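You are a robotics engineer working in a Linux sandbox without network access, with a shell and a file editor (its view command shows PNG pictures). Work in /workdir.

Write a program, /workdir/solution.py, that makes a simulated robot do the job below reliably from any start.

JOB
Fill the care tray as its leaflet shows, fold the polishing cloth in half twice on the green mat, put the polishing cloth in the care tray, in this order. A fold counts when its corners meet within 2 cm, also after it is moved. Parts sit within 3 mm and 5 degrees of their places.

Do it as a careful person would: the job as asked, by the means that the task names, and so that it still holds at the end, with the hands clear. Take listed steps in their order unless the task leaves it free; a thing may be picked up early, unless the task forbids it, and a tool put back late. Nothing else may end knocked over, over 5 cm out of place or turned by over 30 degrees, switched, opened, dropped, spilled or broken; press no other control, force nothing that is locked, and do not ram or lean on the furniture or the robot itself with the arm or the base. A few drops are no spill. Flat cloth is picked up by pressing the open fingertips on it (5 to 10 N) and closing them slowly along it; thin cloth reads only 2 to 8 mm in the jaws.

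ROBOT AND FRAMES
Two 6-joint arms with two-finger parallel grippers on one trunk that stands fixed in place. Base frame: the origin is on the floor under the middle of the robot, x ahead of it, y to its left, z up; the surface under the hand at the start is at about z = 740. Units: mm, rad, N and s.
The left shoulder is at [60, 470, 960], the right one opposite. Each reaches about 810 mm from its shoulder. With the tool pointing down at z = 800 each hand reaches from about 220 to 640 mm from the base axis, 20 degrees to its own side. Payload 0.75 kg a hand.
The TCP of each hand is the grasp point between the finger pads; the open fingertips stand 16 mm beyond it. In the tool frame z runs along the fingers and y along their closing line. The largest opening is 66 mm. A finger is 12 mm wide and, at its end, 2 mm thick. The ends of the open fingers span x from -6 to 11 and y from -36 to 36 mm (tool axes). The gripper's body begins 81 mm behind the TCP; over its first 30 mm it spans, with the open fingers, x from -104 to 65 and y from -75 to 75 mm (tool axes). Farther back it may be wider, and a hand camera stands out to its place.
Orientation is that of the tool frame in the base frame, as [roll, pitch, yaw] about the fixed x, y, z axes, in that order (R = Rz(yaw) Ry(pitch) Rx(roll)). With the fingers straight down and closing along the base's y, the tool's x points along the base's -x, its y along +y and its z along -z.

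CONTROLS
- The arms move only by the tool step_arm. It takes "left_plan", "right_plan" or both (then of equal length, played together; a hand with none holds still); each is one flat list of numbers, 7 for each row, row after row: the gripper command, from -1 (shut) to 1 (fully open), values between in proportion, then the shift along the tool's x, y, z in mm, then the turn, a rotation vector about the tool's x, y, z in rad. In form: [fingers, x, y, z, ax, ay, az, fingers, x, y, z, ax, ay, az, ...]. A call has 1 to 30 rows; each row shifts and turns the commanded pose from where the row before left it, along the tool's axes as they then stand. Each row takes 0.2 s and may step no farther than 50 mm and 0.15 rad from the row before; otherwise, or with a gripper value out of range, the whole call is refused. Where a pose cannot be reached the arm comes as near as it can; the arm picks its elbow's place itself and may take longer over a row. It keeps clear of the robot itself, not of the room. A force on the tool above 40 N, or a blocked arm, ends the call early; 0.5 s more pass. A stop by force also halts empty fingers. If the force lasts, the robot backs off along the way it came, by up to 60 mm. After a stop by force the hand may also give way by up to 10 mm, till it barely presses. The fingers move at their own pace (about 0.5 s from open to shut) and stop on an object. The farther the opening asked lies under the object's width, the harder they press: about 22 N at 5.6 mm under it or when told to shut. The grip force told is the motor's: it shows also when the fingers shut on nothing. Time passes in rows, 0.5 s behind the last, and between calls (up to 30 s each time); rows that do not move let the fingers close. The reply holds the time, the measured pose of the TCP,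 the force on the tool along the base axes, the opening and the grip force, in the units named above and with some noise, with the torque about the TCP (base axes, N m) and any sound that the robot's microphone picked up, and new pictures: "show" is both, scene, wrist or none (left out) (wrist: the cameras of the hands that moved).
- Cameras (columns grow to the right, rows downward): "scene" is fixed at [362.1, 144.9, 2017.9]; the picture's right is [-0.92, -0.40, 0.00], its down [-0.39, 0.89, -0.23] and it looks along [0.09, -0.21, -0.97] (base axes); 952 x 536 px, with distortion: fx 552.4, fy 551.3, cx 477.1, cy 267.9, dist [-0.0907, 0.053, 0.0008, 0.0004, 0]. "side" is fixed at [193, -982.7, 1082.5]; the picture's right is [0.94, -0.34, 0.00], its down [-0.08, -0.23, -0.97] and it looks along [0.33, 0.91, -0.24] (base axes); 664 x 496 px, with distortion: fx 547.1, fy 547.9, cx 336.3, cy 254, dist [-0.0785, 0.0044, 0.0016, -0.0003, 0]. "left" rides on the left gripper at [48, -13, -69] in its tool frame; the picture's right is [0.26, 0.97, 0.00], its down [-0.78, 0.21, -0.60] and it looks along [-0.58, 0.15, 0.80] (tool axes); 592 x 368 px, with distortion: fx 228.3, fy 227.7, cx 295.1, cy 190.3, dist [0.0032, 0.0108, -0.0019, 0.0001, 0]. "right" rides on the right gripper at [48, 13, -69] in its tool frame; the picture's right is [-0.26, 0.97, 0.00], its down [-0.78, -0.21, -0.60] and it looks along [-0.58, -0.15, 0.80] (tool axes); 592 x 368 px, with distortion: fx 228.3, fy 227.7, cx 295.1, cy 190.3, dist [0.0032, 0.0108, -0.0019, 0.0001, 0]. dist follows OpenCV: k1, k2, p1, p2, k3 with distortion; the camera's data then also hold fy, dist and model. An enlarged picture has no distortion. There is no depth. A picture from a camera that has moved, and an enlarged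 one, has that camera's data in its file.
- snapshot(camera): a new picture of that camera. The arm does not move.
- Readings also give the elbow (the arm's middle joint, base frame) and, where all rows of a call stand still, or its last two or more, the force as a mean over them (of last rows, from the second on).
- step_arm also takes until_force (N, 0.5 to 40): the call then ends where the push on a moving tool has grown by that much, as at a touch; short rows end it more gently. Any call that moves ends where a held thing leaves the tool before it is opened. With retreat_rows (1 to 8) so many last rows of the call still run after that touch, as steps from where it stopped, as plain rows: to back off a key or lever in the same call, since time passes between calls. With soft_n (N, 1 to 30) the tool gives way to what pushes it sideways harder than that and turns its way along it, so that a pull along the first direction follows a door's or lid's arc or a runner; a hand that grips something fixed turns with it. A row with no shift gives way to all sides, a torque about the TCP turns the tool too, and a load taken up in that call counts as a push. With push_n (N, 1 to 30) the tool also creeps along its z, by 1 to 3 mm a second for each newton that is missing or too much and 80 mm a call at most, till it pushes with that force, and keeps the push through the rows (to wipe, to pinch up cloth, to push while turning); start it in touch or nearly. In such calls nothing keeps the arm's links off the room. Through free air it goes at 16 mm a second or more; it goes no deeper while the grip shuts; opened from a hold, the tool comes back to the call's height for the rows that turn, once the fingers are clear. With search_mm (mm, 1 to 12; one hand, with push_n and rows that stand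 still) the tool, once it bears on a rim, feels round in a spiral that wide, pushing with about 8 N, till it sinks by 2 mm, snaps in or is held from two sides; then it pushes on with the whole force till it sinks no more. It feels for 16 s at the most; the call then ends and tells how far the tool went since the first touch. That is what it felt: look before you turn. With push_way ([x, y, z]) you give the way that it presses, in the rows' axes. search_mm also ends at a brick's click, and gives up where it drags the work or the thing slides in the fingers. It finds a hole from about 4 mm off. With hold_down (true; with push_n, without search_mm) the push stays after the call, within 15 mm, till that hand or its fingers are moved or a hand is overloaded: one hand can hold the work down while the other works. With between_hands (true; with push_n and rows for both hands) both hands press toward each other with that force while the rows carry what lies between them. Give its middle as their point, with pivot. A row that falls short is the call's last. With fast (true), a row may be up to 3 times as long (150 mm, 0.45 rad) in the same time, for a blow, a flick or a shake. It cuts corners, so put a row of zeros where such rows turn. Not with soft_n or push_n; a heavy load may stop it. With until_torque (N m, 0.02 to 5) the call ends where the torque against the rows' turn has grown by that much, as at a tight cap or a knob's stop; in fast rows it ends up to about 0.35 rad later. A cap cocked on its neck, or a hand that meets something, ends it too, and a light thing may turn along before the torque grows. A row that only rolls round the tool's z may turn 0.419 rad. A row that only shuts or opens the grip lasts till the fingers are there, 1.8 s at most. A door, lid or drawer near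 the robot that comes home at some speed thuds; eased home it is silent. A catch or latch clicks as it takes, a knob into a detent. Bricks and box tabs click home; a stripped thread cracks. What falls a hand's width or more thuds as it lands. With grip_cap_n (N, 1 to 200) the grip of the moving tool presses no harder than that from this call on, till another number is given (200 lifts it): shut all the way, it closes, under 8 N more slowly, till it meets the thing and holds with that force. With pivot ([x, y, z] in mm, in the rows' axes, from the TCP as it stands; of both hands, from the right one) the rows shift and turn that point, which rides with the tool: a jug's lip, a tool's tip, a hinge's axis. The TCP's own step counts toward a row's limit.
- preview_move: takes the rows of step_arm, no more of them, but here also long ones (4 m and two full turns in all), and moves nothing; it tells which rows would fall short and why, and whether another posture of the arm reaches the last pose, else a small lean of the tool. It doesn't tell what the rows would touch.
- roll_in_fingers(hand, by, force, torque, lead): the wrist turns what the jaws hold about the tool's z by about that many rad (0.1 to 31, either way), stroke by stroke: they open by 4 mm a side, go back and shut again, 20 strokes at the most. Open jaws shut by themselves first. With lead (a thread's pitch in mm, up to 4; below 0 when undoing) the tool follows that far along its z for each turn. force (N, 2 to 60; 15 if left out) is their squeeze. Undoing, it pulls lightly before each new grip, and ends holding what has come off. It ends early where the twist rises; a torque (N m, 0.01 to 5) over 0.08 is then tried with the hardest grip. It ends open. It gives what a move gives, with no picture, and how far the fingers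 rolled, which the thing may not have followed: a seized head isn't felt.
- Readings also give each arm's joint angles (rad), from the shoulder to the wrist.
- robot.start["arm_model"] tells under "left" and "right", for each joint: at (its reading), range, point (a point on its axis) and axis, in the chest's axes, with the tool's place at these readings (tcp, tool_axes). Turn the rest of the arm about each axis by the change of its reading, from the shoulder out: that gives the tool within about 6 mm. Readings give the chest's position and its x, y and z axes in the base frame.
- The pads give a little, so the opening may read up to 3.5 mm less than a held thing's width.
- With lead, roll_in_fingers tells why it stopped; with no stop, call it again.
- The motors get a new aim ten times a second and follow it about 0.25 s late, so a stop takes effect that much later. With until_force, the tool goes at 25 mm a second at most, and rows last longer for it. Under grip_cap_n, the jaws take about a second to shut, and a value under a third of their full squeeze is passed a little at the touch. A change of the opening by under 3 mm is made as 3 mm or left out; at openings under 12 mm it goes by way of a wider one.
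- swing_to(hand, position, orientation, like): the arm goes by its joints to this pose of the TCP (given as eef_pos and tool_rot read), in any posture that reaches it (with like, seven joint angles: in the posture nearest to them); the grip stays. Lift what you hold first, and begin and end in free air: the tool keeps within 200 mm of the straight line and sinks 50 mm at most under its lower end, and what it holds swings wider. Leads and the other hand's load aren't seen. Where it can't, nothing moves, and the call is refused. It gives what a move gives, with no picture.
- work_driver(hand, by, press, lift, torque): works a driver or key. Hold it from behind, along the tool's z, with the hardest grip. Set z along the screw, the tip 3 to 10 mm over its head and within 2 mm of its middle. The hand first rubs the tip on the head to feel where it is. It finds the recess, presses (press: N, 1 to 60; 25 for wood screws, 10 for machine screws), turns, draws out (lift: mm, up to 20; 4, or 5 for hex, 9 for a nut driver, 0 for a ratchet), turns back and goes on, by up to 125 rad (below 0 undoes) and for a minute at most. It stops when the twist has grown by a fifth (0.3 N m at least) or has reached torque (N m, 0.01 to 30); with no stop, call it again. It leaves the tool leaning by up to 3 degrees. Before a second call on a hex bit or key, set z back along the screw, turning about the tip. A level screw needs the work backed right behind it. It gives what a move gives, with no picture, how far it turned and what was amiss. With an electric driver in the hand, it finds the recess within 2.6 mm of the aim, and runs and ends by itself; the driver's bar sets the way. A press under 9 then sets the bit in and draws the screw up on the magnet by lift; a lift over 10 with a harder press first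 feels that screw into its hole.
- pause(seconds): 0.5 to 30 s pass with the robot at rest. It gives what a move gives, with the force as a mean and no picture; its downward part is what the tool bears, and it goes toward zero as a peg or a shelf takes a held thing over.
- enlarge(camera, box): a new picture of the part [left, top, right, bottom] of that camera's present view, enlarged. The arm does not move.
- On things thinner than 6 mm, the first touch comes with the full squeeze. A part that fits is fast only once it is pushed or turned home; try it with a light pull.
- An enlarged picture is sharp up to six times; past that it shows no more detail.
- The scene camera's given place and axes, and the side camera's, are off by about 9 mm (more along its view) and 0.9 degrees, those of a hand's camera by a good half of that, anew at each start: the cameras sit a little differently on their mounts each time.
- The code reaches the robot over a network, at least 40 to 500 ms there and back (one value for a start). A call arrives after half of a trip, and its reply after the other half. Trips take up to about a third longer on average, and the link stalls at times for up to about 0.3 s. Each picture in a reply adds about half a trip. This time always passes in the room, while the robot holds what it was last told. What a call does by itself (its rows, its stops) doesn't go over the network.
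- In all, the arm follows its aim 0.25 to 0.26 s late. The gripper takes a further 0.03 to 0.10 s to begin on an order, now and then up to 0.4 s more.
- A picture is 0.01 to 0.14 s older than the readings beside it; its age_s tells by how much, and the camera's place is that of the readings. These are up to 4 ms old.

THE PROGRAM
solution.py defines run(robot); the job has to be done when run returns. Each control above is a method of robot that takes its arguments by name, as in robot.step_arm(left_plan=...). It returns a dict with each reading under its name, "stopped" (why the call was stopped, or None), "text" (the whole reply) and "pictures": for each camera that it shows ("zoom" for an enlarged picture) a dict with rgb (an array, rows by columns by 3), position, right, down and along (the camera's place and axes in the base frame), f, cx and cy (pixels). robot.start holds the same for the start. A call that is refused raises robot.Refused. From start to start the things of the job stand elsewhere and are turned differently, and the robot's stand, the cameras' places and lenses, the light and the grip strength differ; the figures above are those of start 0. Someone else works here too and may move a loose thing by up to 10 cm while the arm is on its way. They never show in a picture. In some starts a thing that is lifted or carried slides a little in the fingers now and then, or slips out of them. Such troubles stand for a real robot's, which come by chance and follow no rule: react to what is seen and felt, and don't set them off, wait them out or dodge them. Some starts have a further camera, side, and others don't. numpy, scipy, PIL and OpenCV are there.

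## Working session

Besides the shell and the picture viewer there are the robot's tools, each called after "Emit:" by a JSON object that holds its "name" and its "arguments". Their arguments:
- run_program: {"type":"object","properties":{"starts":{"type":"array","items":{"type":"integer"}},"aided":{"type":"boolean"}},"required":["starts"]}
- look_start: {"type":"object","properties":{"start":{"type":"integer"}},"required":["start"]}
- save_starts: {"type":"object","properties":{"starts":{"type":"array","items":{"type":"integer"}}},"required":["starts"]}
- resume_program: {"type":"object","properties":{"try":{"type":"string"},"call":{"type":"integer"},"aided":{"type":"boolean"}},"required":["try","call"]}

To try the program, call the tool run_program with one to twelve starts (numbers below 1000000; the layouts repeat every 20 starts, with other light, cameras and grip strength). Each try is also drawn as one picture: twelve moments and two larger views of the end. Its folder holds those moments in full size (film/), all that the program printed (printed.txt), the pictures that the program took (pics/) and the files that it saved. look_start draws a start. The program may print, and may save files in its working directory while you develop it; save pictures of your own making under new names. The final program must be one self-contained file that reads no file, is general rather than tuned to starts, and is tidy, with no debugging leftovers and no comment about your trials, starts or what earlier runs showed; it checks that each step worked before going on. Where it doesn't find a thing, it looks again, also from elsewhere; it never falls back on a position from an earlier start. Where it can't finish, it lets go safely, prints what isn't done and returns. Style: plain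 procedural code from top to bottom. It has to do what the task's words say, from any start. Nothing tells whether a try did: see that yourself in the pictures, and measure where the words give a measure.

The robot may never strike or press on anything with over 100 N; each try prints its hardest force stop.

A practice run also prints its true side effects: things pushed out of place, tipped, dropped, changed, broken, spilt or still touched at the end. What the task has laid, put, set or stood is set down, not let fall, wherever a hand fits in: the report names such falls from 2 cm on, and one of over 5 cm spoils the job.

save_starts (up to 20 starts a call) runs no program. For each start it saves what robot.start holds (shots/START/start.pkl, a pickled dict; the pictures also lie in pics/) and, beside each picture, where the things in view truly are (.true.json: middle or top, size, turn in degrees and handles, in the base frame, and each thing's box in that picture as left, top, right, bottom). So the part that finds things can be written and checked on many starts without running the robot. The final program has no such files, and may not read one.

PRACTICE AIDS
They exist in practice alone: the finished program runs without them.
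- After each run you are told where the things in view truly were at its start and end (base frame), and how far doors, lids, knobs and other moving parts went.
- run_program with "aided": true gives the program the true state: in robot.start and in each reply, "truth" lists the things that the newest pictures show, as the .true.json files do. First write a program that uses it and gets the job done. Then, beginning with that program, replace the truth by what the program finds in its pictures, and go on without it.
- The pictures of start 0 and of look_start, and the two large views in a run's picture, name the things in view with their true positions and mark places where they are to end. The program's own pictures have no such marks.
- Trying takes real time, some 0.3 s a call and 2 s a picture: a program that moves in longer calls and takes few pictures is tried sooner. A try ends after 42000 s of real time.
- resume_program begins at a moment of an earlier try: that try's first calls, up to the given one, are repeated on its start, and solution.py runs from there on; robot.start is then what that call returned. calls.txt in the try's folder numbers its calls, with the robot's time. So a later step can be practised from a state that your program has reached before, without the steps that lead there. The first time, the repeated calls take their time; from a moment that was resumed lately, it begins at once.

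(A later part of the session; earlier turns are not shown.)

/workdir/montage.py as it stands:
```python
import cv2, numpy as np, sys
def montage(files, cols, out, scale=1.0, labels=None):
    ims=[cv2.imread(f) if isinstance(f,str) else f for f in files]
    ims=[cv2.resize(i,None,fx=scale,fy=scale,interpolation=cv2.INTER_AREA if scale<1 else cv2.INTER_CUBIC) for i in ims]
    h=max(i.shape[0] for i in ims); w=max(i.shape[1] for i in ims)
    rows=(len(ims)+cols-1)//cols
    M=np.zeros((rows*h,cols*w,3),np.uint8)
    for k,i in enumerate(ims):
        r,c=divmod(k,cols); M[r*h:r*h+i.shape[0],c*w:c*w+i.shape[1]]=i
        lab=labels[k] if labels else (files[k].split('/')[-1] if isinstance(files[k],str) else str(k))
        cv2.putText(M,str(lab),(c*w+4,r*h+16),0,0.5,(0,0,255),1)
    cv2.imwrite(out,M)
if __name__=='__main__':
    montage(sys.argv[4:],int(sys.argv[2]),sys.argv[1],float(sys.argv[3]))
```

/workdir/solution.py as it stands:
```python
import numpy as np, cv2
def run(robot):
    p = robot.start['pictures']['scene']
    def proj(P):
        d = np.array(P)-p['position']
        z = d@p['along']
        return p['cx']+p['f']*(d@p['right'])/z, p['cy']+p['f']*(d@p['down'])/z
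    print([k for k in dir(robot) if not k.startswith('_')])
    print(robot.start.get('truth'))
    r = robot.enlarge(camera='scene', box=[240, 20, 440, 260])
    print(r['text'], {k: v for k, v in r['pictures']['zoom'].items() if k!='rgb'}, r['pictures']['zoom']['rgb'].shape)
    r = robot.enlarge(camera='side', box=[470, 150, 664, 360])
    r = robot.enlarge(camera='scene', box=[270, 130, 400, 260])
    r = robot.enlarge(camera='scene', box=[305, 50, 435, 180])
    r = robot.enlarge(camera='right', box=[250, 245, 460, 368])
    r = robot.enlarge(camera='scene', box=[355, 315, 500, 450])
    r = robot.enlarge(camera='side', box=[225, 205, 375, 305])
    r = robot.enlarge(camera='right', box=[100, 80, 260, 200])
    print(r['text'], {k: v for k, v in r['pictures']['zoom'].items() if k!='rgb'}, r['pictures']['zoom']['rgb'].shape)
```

Emit:
{"name": "run_program", "arguments": {"starts": [0], "aided": true}}

```text
start 0: the program ran to its end; ended at 2 s after 8 calls; force stops 0; side effects: none; picture: runs/002_start0/film.png
truly, at the start (base frame, mm): polish tin middle [408.0, 77.0, 759.0], turned 51.0 degrees; oil bottle middle [417.0, 250.0, 784.0], turned 156.0 degrees; wax brush middle [477.0, 109.0, 781.0], turned 90.0 degrees; beech touch up pen middle [550.0, 120.0, 792.0], turned -90.0 degrees; white touch up pen middle [550.0, 200.0, 792.0], turned -90.0 degrees; beech filler stick middle [453.0, 163.0, 770.0], turned -41.0 degrees; white filler stick middle [630.0, 123.0, 770.0], turned 21.0 degrees; polishing cloth middle [532.0, -113.0, 744.0], its own corners [[380.0, 14.0, 743.0], [398.0, -263.0, 743.0], [683.0, -231.0, 743.0], [668.0, 24.0, 743.0]], 94% lying open; green mat top [520.0, -115.0, 742.0], turned -90.0 degrees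; care tray top [576.0, -420.0, 744.0], turned -90.0 degrees; care tray middle [520.0, -420.0, 755.0], turned -90.0 degrees; small drawer box middle [620.0, 480.0, 762.0], turned -90.0 degrees
truly, at the end (base frame, mm): polish tin middle [408.0, 77.0, 759.0], turned 51.0 degrees; oil bottle middle [417.0, 250.0, 784.0], turned 156.0 degrees; wax brush middle [477.0, 109.0, 781.0], turned 90.0 degrees; beech touch up pen middle [550.0, 120.0, 792.0], turned -90.0 degrees; white touch up pen middle [550.0, 200.0, 792.0], turned -90.0 degrees; beech filler stick middle [453.0, 163.0, 770.0], turned -41.0 degrees; white filler stick middle [630.0, 123.0, 770.0], turned 21.0 degrees; polishing cloth middle [532.0, -113.0, 744.0], its own corners [[380.0, 14.0, 743.0], [398.0, -263.0, 743.0], [683.0, -231.0, 743.0], [668.0, 24.0, 743.0]], 94% lying open; green mat top [520.0, -115.0, 742.0], turned -90.0 degrees; care tray top [576.0, -420.0, 744.0], turned -90.0 degrees; care tray middle [520.0, -420.0, 755.0], turned -90.0 degrees; small drawer box middle [620.0, 480.0, 762.0], turned -90.0 degrees
['Refused', 'start']
[{'name': 'polish tin', 'centre': [408.0, 77.0, 759.0], 'size': [51.0, 51.0, 36.0], 'yaw': 51.0, 'tilt': 3, 'foot_top_z': [739.0, 779.0]}, {'name': 'oil bottle', 'centre': [417.0, 250.0, 784.0], 'size': [32.0, 32.0, 88.0], 'yaw': 156.0, 'tilt': 0, 'foot_top_z': [740.0, 828.0]}, {'name': 'wax brush', 'centre': [477.0, 109.0, 781.0], 'size': [27.0, 27.0, 82.0], 'yaw': 90.0, 'tilt': 0, 'foot_top_z': [740.0, 822.0]}, {'name': 'beech touch up pen', 'centre': [550.0, 120.0, 792.0], 'size': [17.0, 17.0, 96.0], 'yaw': -90.0, 'tilt': 0, 'foot_top_z': [744.0, 840.0]}, {'name': 'white touch up pen', 'centre': [550.0, 200.0, 792.0], 'size': [17.0, 17.0, 96.0], 'yaw':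 -90.0, 'tilt': 0, 'foot_top_z': [744.0, 840.0]}, {'name': 'beech filler stick', 'centre': [453.0, 163.0, 770.0], 'size': [24.0, 16.0, 60.0], 'yaw': -41.0, 'tilt': 0, 'foot_top_z': [740.0, 800.0]}, {'name': 'white filler stick', 'centre': [630.0, 123.0, 770.0], 'size': [24.0, 16.0, 60.0], 'yaw': 21.0, 'tilt': 0, 'foot_top_z': [740.0, 800.0]}, {'name': 'polishing cloth', 'centre': [532.0, -113.0, 744.0], 'corners': [[380.0, 14.0, 743.0], [398.0, -263.0, 743.0], [683.0, -231.0, 743.0], [668.0, 24.0, 743.0]], 'top_z': 767.0, 'own_corners': [[380.0, 14.0, 743.0], [398.0, -263.0, 743.0], [683.0, -231.0, 743.0], [668.0, 24.0, 743.0]], 'lies_open': 0.94}, {'name': 'green mat', 'top': [520.0, -115.0, 742.0], 'size': [360.0, 350.0], 'yaw': -90.0}, {'name': 'care tray', 'top': [576.0, -420.0, 744.0], 'size': [200.0, 206.0], 'yaw': -90.0}, {'name': 'care tray', 'centre': [520.0, -420.0, 755.0], 'size': [212.0, 330.0, 30.0], 'yaw': -90.0, 'tilt': 0, 'foot_top_z': [740.0, 770.0]}, {'name': 'small drawer box', 'centre': [620.0, 480.0, 762.0], 'size': [192.0, 44.0, 160.0], 'yaw': -90.0, 'tilt': 90, 'foot_top_z': [740.0, 784.0]}]
2.16 times; it has an f, cx and cy of its own {'position': array([ 362.1,  144.9, 2017.9]), 'right': array([-0.9179, -0.3969,  0.    ]), 'down': array([-0.3864,  0.8936, -0.2283]), 'along': array([ 0.0906, -0.2096, -0.9736]), 'f': 1194.7, 'cx': 780.3, 'cy': 553.7, 'age_s': 0.024} (537, 952, 3)
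3.11 times; it has an f, cx and cy of its own {'position': array([ 307.7, -207.9, 1075.5]), 'right': array([ 0.2534,  0.9673, -0.0096]), 'down': array([ 0.7845, -0.1997,  0.5871]), 'along': array([ 0.5661, -0.1563, -0.8094]), 'f': 709.9, 'cx': 651.4, 'cy': 342.2, 'age_s': 0.034} (373, 592, 3)
```

```bash
cd /workdir; ls -R runs/002_start0 | head -60; cat runs/002_start0/calls.txt; python3 montage.py v/a.png 2 1 runs/002_start0/pics/00[1-6]*.png;  python3 montage.py v/b.png 2 1.4 runs/002_start0/pics/00[7-8]*.png
```

```text
runs/002_start0:
calls.txt
film
film.png
pics
printed.txt
solution.py

runs/002_start0/film:
00_0s.png
01_0s.png
02_0s.png
03_0s.png
04_0s.png
05_0s.png
06_2s.png
07_2s.png
08_2s.png
09_2s.png
10_2s.png
11_2s.png

runs/002_start0/pics:
000_left.json
000_left.png
000_right.json
000_right.png
000_scene.json
000_scene.png
000_side.json
000_side.png
001_zoom.json
001_zoom.png
002_zoom.json
002_zoom.png
003_zoom.json
003_zoom.png
004_zoom.json
004_zoom.png
005_zoom.json
005_zoom.png
006_zoom.json
006_zoom.png
007_zoom.json
007_zoom.png
008_zoom.json
008_zoom.png
1 0.1 s enlarge
2 0.4 s enlarge
3 0.6 s enlarge
4 0.8 s enlarge
5 1.0 s enlarge
6 1.3 s enlarge
7 1.5 s enlarge
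8 1.7 s enlarge
```

View /workdir/v/a.png

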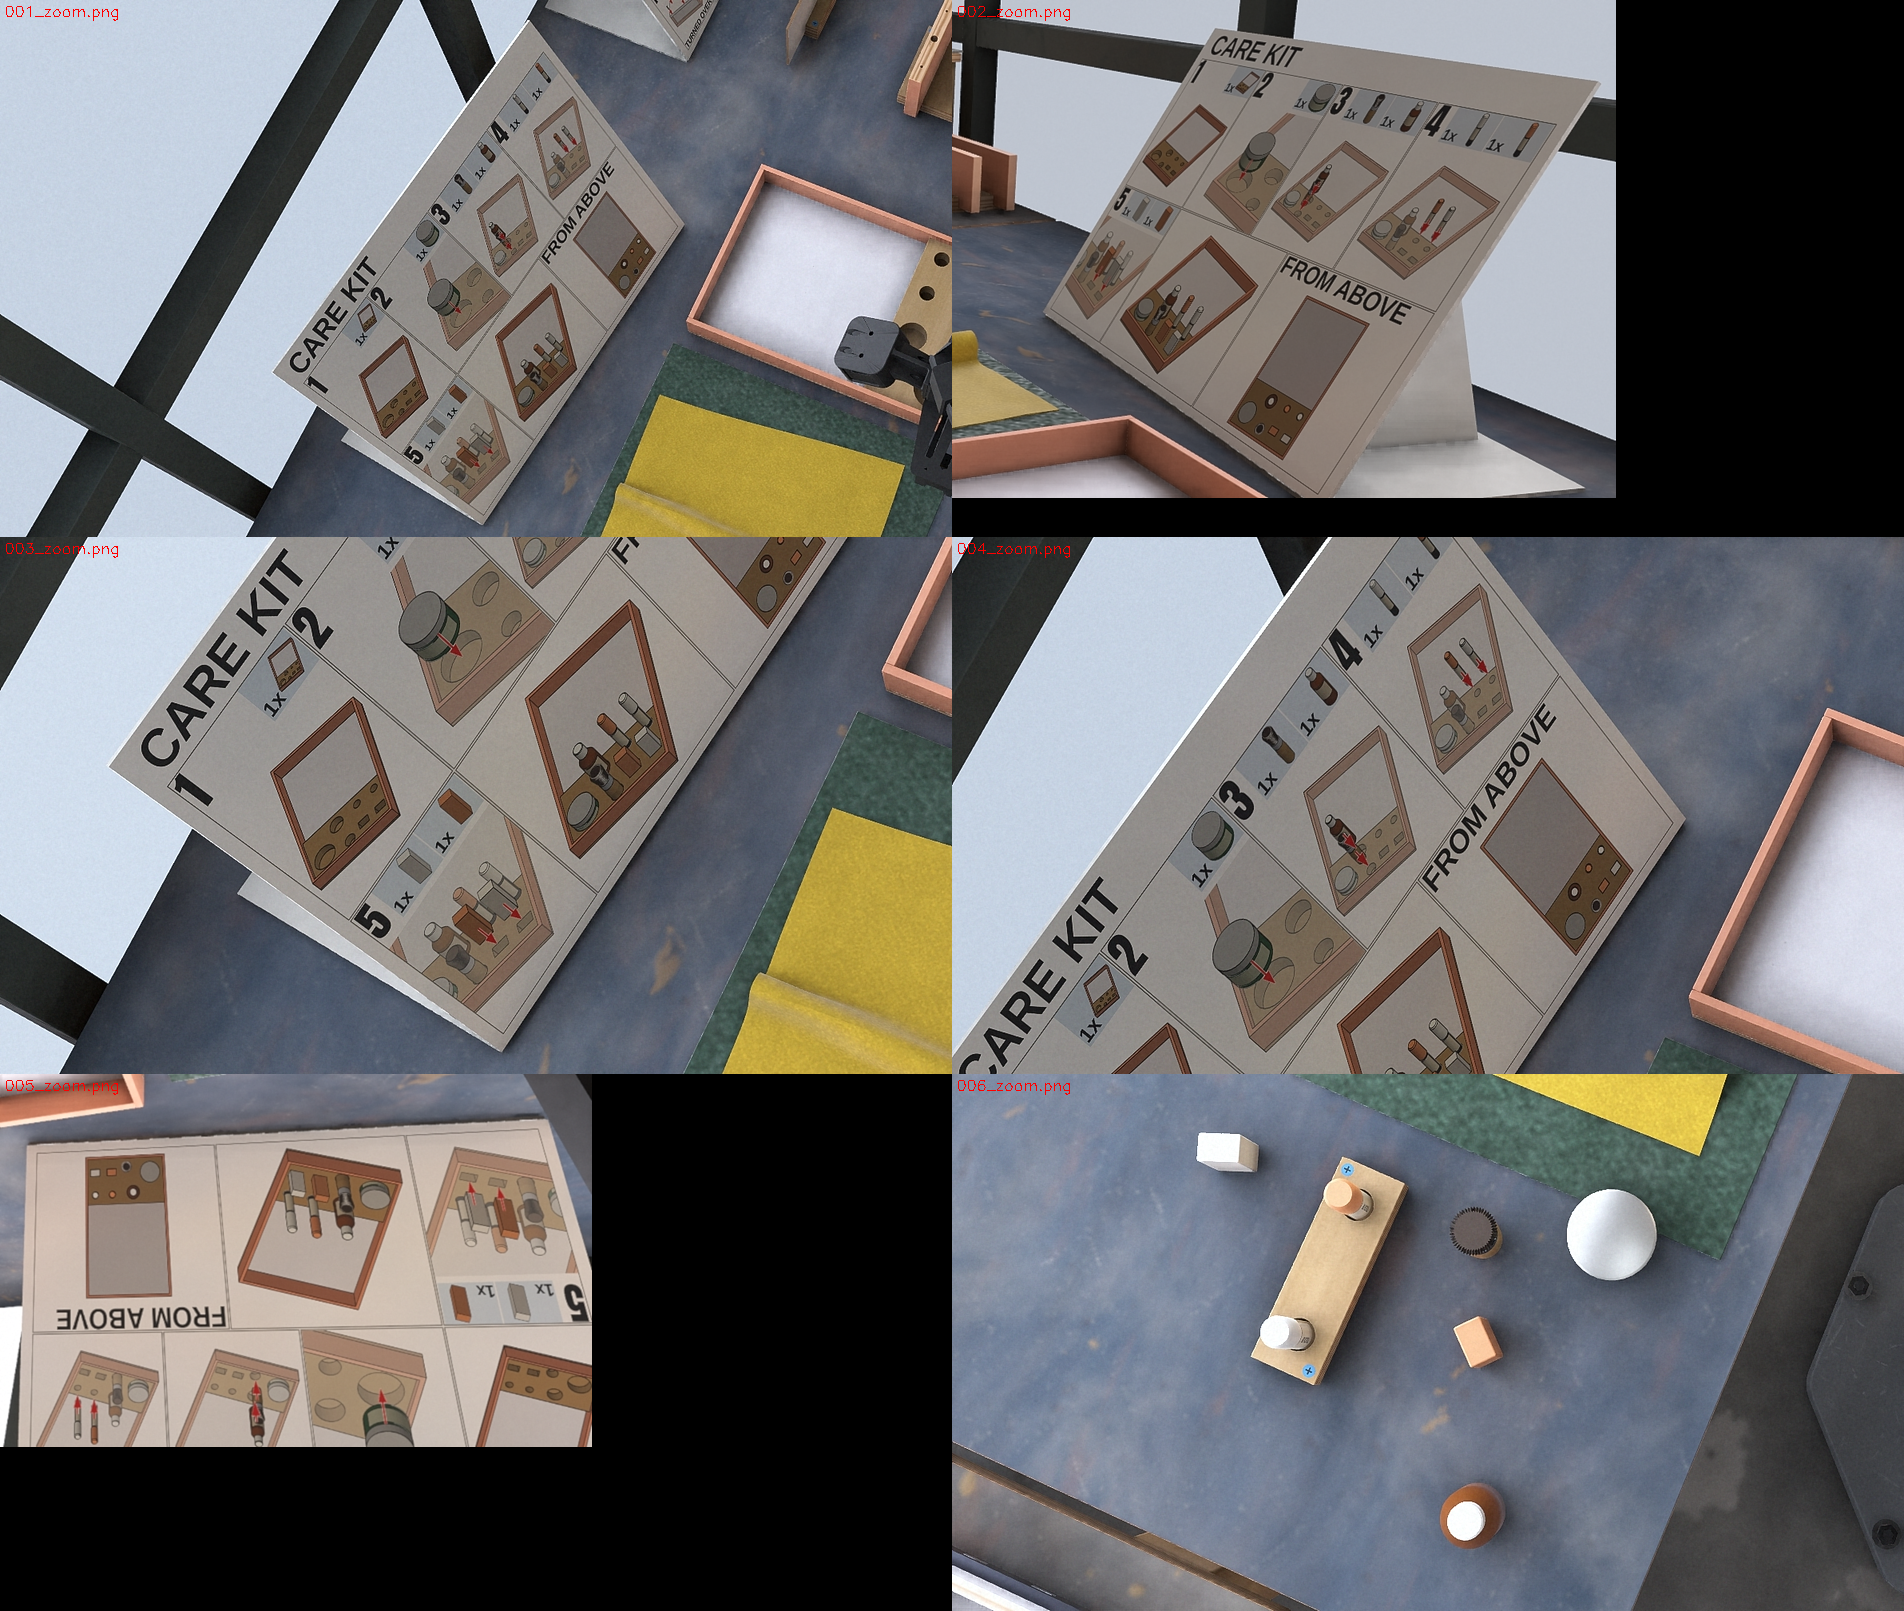

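View /workdir/v/b.png

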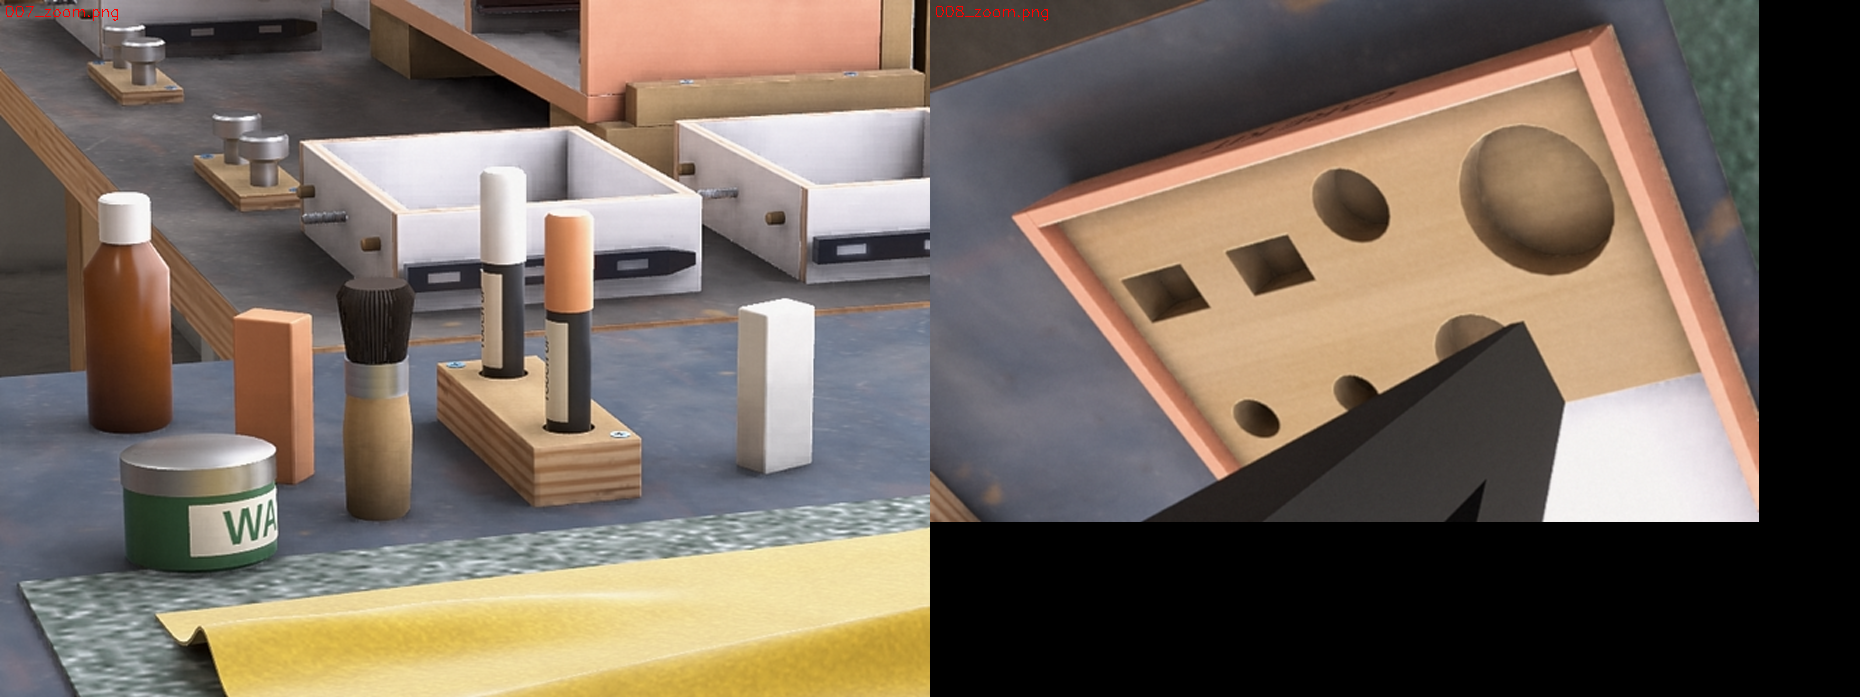

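```bash
cd /workdir
cat > exp_common.py <<'E'
import numpy as np, cv2, pickle, os, time
from scipy.spatial.transform import Rotation as Rot
LOG=[]
def rec(tag, r, **kw):
    d={k:v for k,v in r.items() if k!='pictures'}
    d['pictures']={c:dict(p) for c,p in (r.get('pictures') or {}).items()}
    d['tag']=tag; d.update(kw); LOG.append(d); return r
def dump():
    for d in LOG:
        for p in d['pictures'].values():
            if 'rgb' in p: p['png']=cv2.imencode('.png',p.pop('rgb')[:,:,::-1])[1]
    pickle.dump(LOG,open('log.pkl','wb'))
def pose(r,h): return np.array(r[h+'_eef_pos']), Rot.from_euler('xyz',r[h+'_tool_rot']).as_matrix()
DOWN=np.diag([-1.,1,-1])
def ori(yaw=0,tilt=0,tdir=0):
    R=Rot.from_euler('z',yaw,degrees=True).as_matrix()@DOWN
    a=np.radians(tdir); ax=np.array([np.sin(a),-np.cos(a),0])
    return Rot.from_rotvec(ax*np.radians(tilt)).as_matrix()@R
def rows(p0,R0,p1,R1,g,step=35,ang=0.13,n=None):
    w=Rot.from_matrix(R0.T@R1).as_rotvec()
    if n is None: n=max(1,int(np.ceil(max(np.linalg.norm(p1-p0)/step,np.linalg.norm(w)/ang))))
    out=[];R=R0
    for i in range(n):
        out+= [g]+list(R.T@(p1-p0)/n)+list(w/n); R=R@Rot.from_rotvec(w/n).as_matrix()
    return [float(x) for x in out]
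E
cat > build.sh <<'E'
#!/bin/bash
cat "$@" > /workdir/solution.py
E
chmod +x build.sh
cat > e1.py <<'E'
def run(robot):
    print(os.getcwd())
    r=rec('start',robot.start)
    T={t['name']+('_top' if 'top' in t else ''):t for t in r['truth']}
    mat=np.array(T['green mat_top']['top']); tray=mat+[0,-305,0]
    C={h:pose(r,h) for h in ('left','right')}
    def go(h,p,R,g,show='wrist',tag='go'):
        p=np.array(p,float)
        pl=rows(*C[h],p,R,g)+[g,0,0,0,0,0,0]*2
        t=time.time()
        r=robot.step_arm(**{h+'_plan':pl},show=show)
        C[h]=(p,R); rec(tag,r,hand=h,cmd=(p,R))
        q,Q=pose(r,h)
        print(h,p,np.round(q-p,1),np.round(np.degrees(Rot.from_matrix(Q@R.T).as_rotvec()),2),r[h+'_force'],r['stopped'],round(time.time()-t,1),r['time_s'])
        return r
    rng=np.random.default_rng(1)
    r=go('right',[tray[0]-150,tray[1]+100,950],ori(),1)
    print(r['text']); print(r.keys())
    for i in range(40):
        p=np.array([tray[0]+rng.uniform(-220,-80),tray[1]+rng.uniform(-80,300),rng.uniform(850,980)])
        az=np.degrees(np.arctan2(p[1]+470,p[0]-60))
        go('right',p,ori(rng.uniform(-35,35)-(20 if p[1]>tray[1]+150 else 0),rng.uniform(0,25),rng.uniform(0,360)),-1 if i%2 else 1)
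    go('right',[300,-400,1000],ori(),1)
    go('left',[350,300,1000],ori(),1)
    for i in range(30):
        p=np.array([mat[0]+rng.uniform(-220,-60),mat[1]+rng.uniform(50,330),rng.uniform(900,1000)])
        go('left',p,ori(rng.uniform(-70,10),rng.uniform(0,25),rng.uniform(0,360)),-1 if i%2 else 1)
    dump()
E
./build.sh exp_common.py e1.py
```

```text
(no output)
```

Emit:
{"name": "run_program", "arguments": {"starts": [2], "aided": true}}

```text
start 2: the program ran to its end; ended at 173 s after 73 calls; force stops 0; side effects: none; picture: runs/003_start2/film.png
truly, at the start (base frame, mm): polish tin middle [659.0, 257.0, 758.0], turned -84.0 degrees; oil bottle middle [431.0, 317.0, 784.0], turned -110.0 degrees; wax brush middle [576.0, 201.0, 781.0], turned 81.0 degrees; beech touch up pen middle [500.0, 220.0, 792.0], turned -90.0 degrees; white touch up pen middle [500.0, 300.0, 792.0], turned -90.0 degrees; beech filler stick middle [585.0, 294.0, 770.0], turned -67.0 degrees; white filler stick middle [360.0, 213.0, 770.0], turned 85.0 degrees; polishing cloth middle [479.0, -26.0, 745.0], its own corners [[321.0, 93.0, 743.0], [353.0, -183.0, 743.0], [636.0, -136.0, 743.0], [608.0, 118.0, 743.0]], 94% lying open; green mat top [470.0, -15.0, 742.0], turned -90.0 degrees; care tray top [526.0, -320.0, 744.0], turned -90.0 degrees; care tray middle [470.0, -320.0, 755.0], turned -90.0 degrees; small drawer box middle [570.0, 580.0, 762.0], turned -90.0 degrees
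truly, at the end (base frame, mm): polish tin middle [659.0, 257.0, 758.0], turned -84.0 degrees; oil bottle middle [431.0, 317.0, 784.0], turned -110.0 degrees; wax brush middle [576.0, 201.0, 781.0], turned 81.0 degrees; beech touch up pen middle [500.0, 220.0, 792.0], turned -90.0 degrees; white touch up pen middle [500.0, 300.0, 792.0], turned -90.0 degrees; beech filler stick middle [585.0, 294.0, 770.0], turned -67.0 degrees; white filler stick middle [360.0, 213.0, 770.0], turned 85.0 degrees; polishing cloth middle [479.0, -26.0, 745.0], its own corners [[321.0, 93.0, 743.0], [353.0, -183.0, 743.0], [636.0, -136.0, 743.0], [608.0, 118.0, 743.0]], 94% lying open; green mat top [470.0, -15.0, 742.0], turned -90.0 degrees; care tray top [526.0, -320.0, 744.0], turned -90.0 degrees; care tray middle [470.0, -320.0, 755.0], turned -90.0 degrees; riser side middle [365.0, -630.0, 780.0], turned 90.0 degrees; riser divider middle [435.0, -630.0, 780.0], turned 90.0 degrees; riser side middle [505.0, -630.0, 780.0], turned 90.0 degrees
-5.4] [1.15 0.09 0.29] [-2.3, 2.3, 0.5] None 1.6 125.0
left [353.31541849 300.13386662 934.93843589] [ 1.   0.8 -5.8] [ 1.3   0.48 -0.41] [2.8, -1.4, -0.4] None 1.7 127.8
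left [294.34133358 189.08911048 955.74088801] [-0.8  4.9 -7. ] [ 1.47 -0.17  0.04] [-2.4, 2.1, -1.1] None 1.3 129.7
left [404.66598326 163.26227694 983.74714218] [-3.   2.4 -5.9] [ 1.5  -0.1   0.15] [-3.2, 2.0, -1.5] None 1.3 131.8
left [349.2512889  105.00513518 939.92910135] [ 1.8  4.5 -5. ] [ 1.28 -0.66 -0.27] [0.4, 0.5, 1.8] None 1.9 134.9
left [260.44779368  49.60935214 921.13984478] [  0.9   4.7 -15.6] [ 2.56 -0.16  0.37] [1.3, -4.6, -0.2] None 1.9 138.3
left [308.53496467  51.35828589 964.00105583] [  0.6   5.3 -10. ] [ 1.7  -0.24  0.17] [-2.2, 3.9, -1.4] None 1.2 140.2
left [293.48562101 196.38025904 980.54486176] [-0.3  2.4 -7. ] [ 1.93  0.28 -0.45] [2.3, -2.5, 0.9] None 1.4 142.3
left [369.35174083  70.50812954 980.63489347] [-0.1  4.9 -9.8] [ 1.77 -0.32  0.03] [-2.7, 3.9, -1.7] None 1.5 144.8
left [281.47897949 103.17795937 949.40057553] [  1.8   2.9 -14.6] [ 2.37  0.19 -0.1 ] [2.1, -3.6, 0.1] None 1.4 146.8
left [284.10634823 253.00250308 927.7848412 ] [ 0.4  0.8 -6.1] [ 1.91  0.3  -0.23] [1.8, -2.8, 0.6] None 1.4 148.9
left [277.9014244  170.85710948 937.62973002] [ -2.5   6.8 -10. ] [2.44 0.17 0.17] [-0.1, 0.7, -0.5] None 1.2 150.8
left [383.29516301  49.46870295 982.75951639] [ -0.9   2.7 -11. ] [ 1.79 -0.26 -0.18] [-4.1, 4.2, -1.1] None 1.3 152.9
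left [275.69978146 158.74023521 943.94326602] [  1.    4.6 -10.5] [1.87 0.43 0.29] [1.9, -2.5, 0.8] None 1.3 155.0
left [282.62518082 133.93821788 954.33134113] [-0.6  5.  -6.9] [ 1.4  -0.23  0.14] [-1.7, 3.1, -0.7] None 1.1 156.8
left [360.60726434 268.24982178 935.74607463] [-0.3  2.5 -5.8] [ 1.62  0.24 -0.01] [1.9, -2.4, -0.1] None 1.4 159.1
left [281.58308038 168.60745345 938.58489941] [ 0.8  5.5 -7.4] [ 1.35 -0.44  0.24] [-2.7, 2.7, -0.5] None 1.3 161.2
left [326.25865389 214.05214223 938.40154185] [-1.7  4.7 -4.9] [ 1.35 -0.27 -0.25] [-3.2, 2.7, -1.3] None 1.3 163.3
left [380.22365202 165.67314485 927.32167827] [ -1.1   3.  -12. ] [1.95 0.21 0.1 ] [2.1, -2.9, -1.5] None 1.6 166.2
left [353.3979034  113.05503347 971.13690437] [-1.9  4.  -7.5] [ 1.49 -0.56 -0.26] [-3.0, 3.6, -1.2] None 1.4 168.3
left [314.18306579 133.28668154 997.41344295] [  0.8   0.7 -13.5] [ 1.92  0.03 -0.1 ] [0.5, -2.4, -1.0] None 1.2 170.3
left [264.67435794  93.7988814  999.1686196 ] [ 0.6  5.1 -9. ] [ 1.69 -0.36  0.13] [-0.3, 3.4, -0.7] None 1.6 172.8
```

```bash
cd /workdir; ls runs/003_start2; head -45 runs/003_start2/printed.txt | cut -c1-250; ls runs/003_start2/pics | head -12; python3 montage.py v/a.png 3 1 $(ls runs/003_start2/pics/*.png | sed -n '5,10p;50,55p')
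```

```text
calls.txt
film
film.png
log.pkl
pics
printed.txt
solution.py
/workdir/runs/003_start2
right [ 320. -220.  950.] [-0.9  1.7 -5.2] [-0.49  0.57 -0.09] [3.1, 2.6, -0.4] None 1.3 1.8
time_s: 1.8
left_eef_pos: [309.2, 731.9, 997.4]
left_tool_rot: [-3.123, -0.019, -3.14]
left_force: [-0.3, 0.3, -0.7]
left_mean force: [0.11, -0.11, -0.34]
left_wrist_torque: [0.01, 0.0, -0.02]
left_finger_gap: 65.9
left_finger_force: 0.1
left_joint angles: [-0.81, 0.045, 0.0, 1.726, 0.0, 1.398, -0.81]
left_elbow: [111.0, 523.0, 1257.0]
right_eef_pos: [319.1, -218.3, 944.8]
right_tool_rot: [-3.133, -0.01, 3.14]
right_force: [3.1, 2.6, -0.4]
right_mean force: [2.62, 2.75, -0.15]
right_wrist_torque: [-0.07, 0.06, -0.01]
right_finger_gap: 65.9
right_finger_force: 0.2
right_joint angles: [0.77, 0.084, 0.0, 1.859, 0.002, 1.211, 0.771]
right_elbow: [121.1, -410.9, 1253.9]
right joints allow a turn about the tool's z of: [2.269, -3.84]
chest position: [0.0, 0.0, 960.0]
chest axes: [[1.0, 0.0, 0.0], [0.0, 1.0, 0.0], [0.0, 0.0, 1.0]]
dict_keys(['stopped', 'text', 'time_s', 'left_eef_pos', 'left_tool_rot', 'left_force', 'left_mean force', 'left_wrist_torque', 'left_finger_gap', 'left_finger_force', 'left_joint angles', 'left_elbow', 'right_eef_pos', 'right_tool_rot', 'right_force'
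right [321.65502746 -38.8237954  868.74074965] [ 1.7 -2.5  2.3] [-0.1  -0.17 -0.27] [-2.8, -3.4, -1.0] None 1.4 4.2
right [ 365.87836313 -244.50432818  921.4471794 ] [ 1.8  2.1 -4.3] [0.19 0.65 0.11] [3.4, 2.6, -1.1] None 1.5 6.7
right [ 296.16244031 -100.3970927   889.41532781] [-1.  -1.3  3.9] [0.08 0.07 0.22] [-1.0, -1.6, 1.3] None 1.5 8.8
right [ 278.48373369 -300.32093063  947.54740744] [-0.7  0.8  1.4] [ 0.2   0.27 -0.32] [1.8, 2.8, 0.8] None 1.4 11.1
right [ 384.63200711 -124.57982251  920.35949122] [ 0.1 -1.2  2.2] [ 0.19 -0.24  0.02] [-1.7, -3.3, -0.9] None 1.5 13.4
right [ 322.24960198 -355.97106726  931.05366822] [-0.   1.9 -1.6] [ 0.17  0.48 -0.31] [3.4, 2.0, 0.3] None 1.8 16.2
right [ 255.54300273 -199.13607996  909.71366478] [-0.2 -1.7  1.6] [0.04 0.12 0.1 ] [-1.6, -2.5, -0.4] None 1.6 18.7
right [ 333.01174253 -301.16296986  959.18459773] [-2.1 -0.5 -4.2] [-0.33  0.66 -0.35] [0.7, 0.1, -1.1] None 1.6 20.9
right [270.70908501 -88.54184673 938.82729778] [ 0.8 -1.8  1.5] [ 0.15 -0.07  0.05] [-1.9, -4.0, -0.5] None 1.5 23.4
right [ 276.78534965 -369.0100054   961.17950666] [ 2.2  4.3 -1.8] [ 0.52  0.26 -0.34] [3.3, 1.1, -0.5] None 1.7 26.3
right [ 288.36677441 -397.30510513  933.94371642] [ 0.8  2.9 -0.3] [0.51 0.7  0.21] [3.3, 0.6, 0.0] None 1.4 28.2
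right [ 280.1305434  -157.05407557  954.65712831] [-0.8 -0.8  1.6] [0.19 0.03 0.02] [-2.5, -2.5, -1.2] None 1.5 30.7
right [ 375.26022071 -239.36757536  926.63526807] [0.4 2.6 4.8] [ 0.77 -0.3   0.33] [0.5, -0.8, 2.2] None 1.5 33.3
right [365.75554614 -63.50229865 935.84619947] [ 0.4 -2.4  2. ] [-0.24  0.3  -0.15] [-2.4, -3.2, 0.2] None 1.6 35.6
right [ 366.37847685 -376.16718942  957.31341574] [ 3.1  4.1 -2.9] [0.83 0.43 0.01] [3.0, 1.1, -0.1] None 1.8 38.6
right [ 346.78718494 -332.14268629  901.51330109] [0.7 2.8 4.2] [ 0.85 -0.37  0.12] [-0.2, 0.2, 2.1] None 1.2 40.3
right [ 264.82897314 -159.39922051  899.45515509] [ 1.3 -1.1  0.4] [ 0.12  0.01 -0.29] [-1.7, -2.4, -0.3] None 1.4 42.6
right [ 371.42487079 -159.78865535  955.33566577] [-2.7 -1.  -8.5] [-0.87  1.32  0.43] [-0.4, 0.5, -2.2] None 1.3 44.8
right [ 389.45976662 -307.57812356  883.39277074] [1.1 3.6 2. ] [ 0.89 -0.06 -0.24] [1.5, 1.1, 0.0] None 1.5 46.9
right [ 347.7050999  -351.10417932  898.91100519] [ 1.5  1.8 -4.3] [0.15 0.37 0.16] [3.8, 0.3, -1.6] None 1.4 49.0
000_left.json
000_left.png
000_right.json
000_right.png
000_scene.json
000_scene.png
000_side.json
000_side.png
001_right.json
001_right.png
002_right.json
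002_right.png
```

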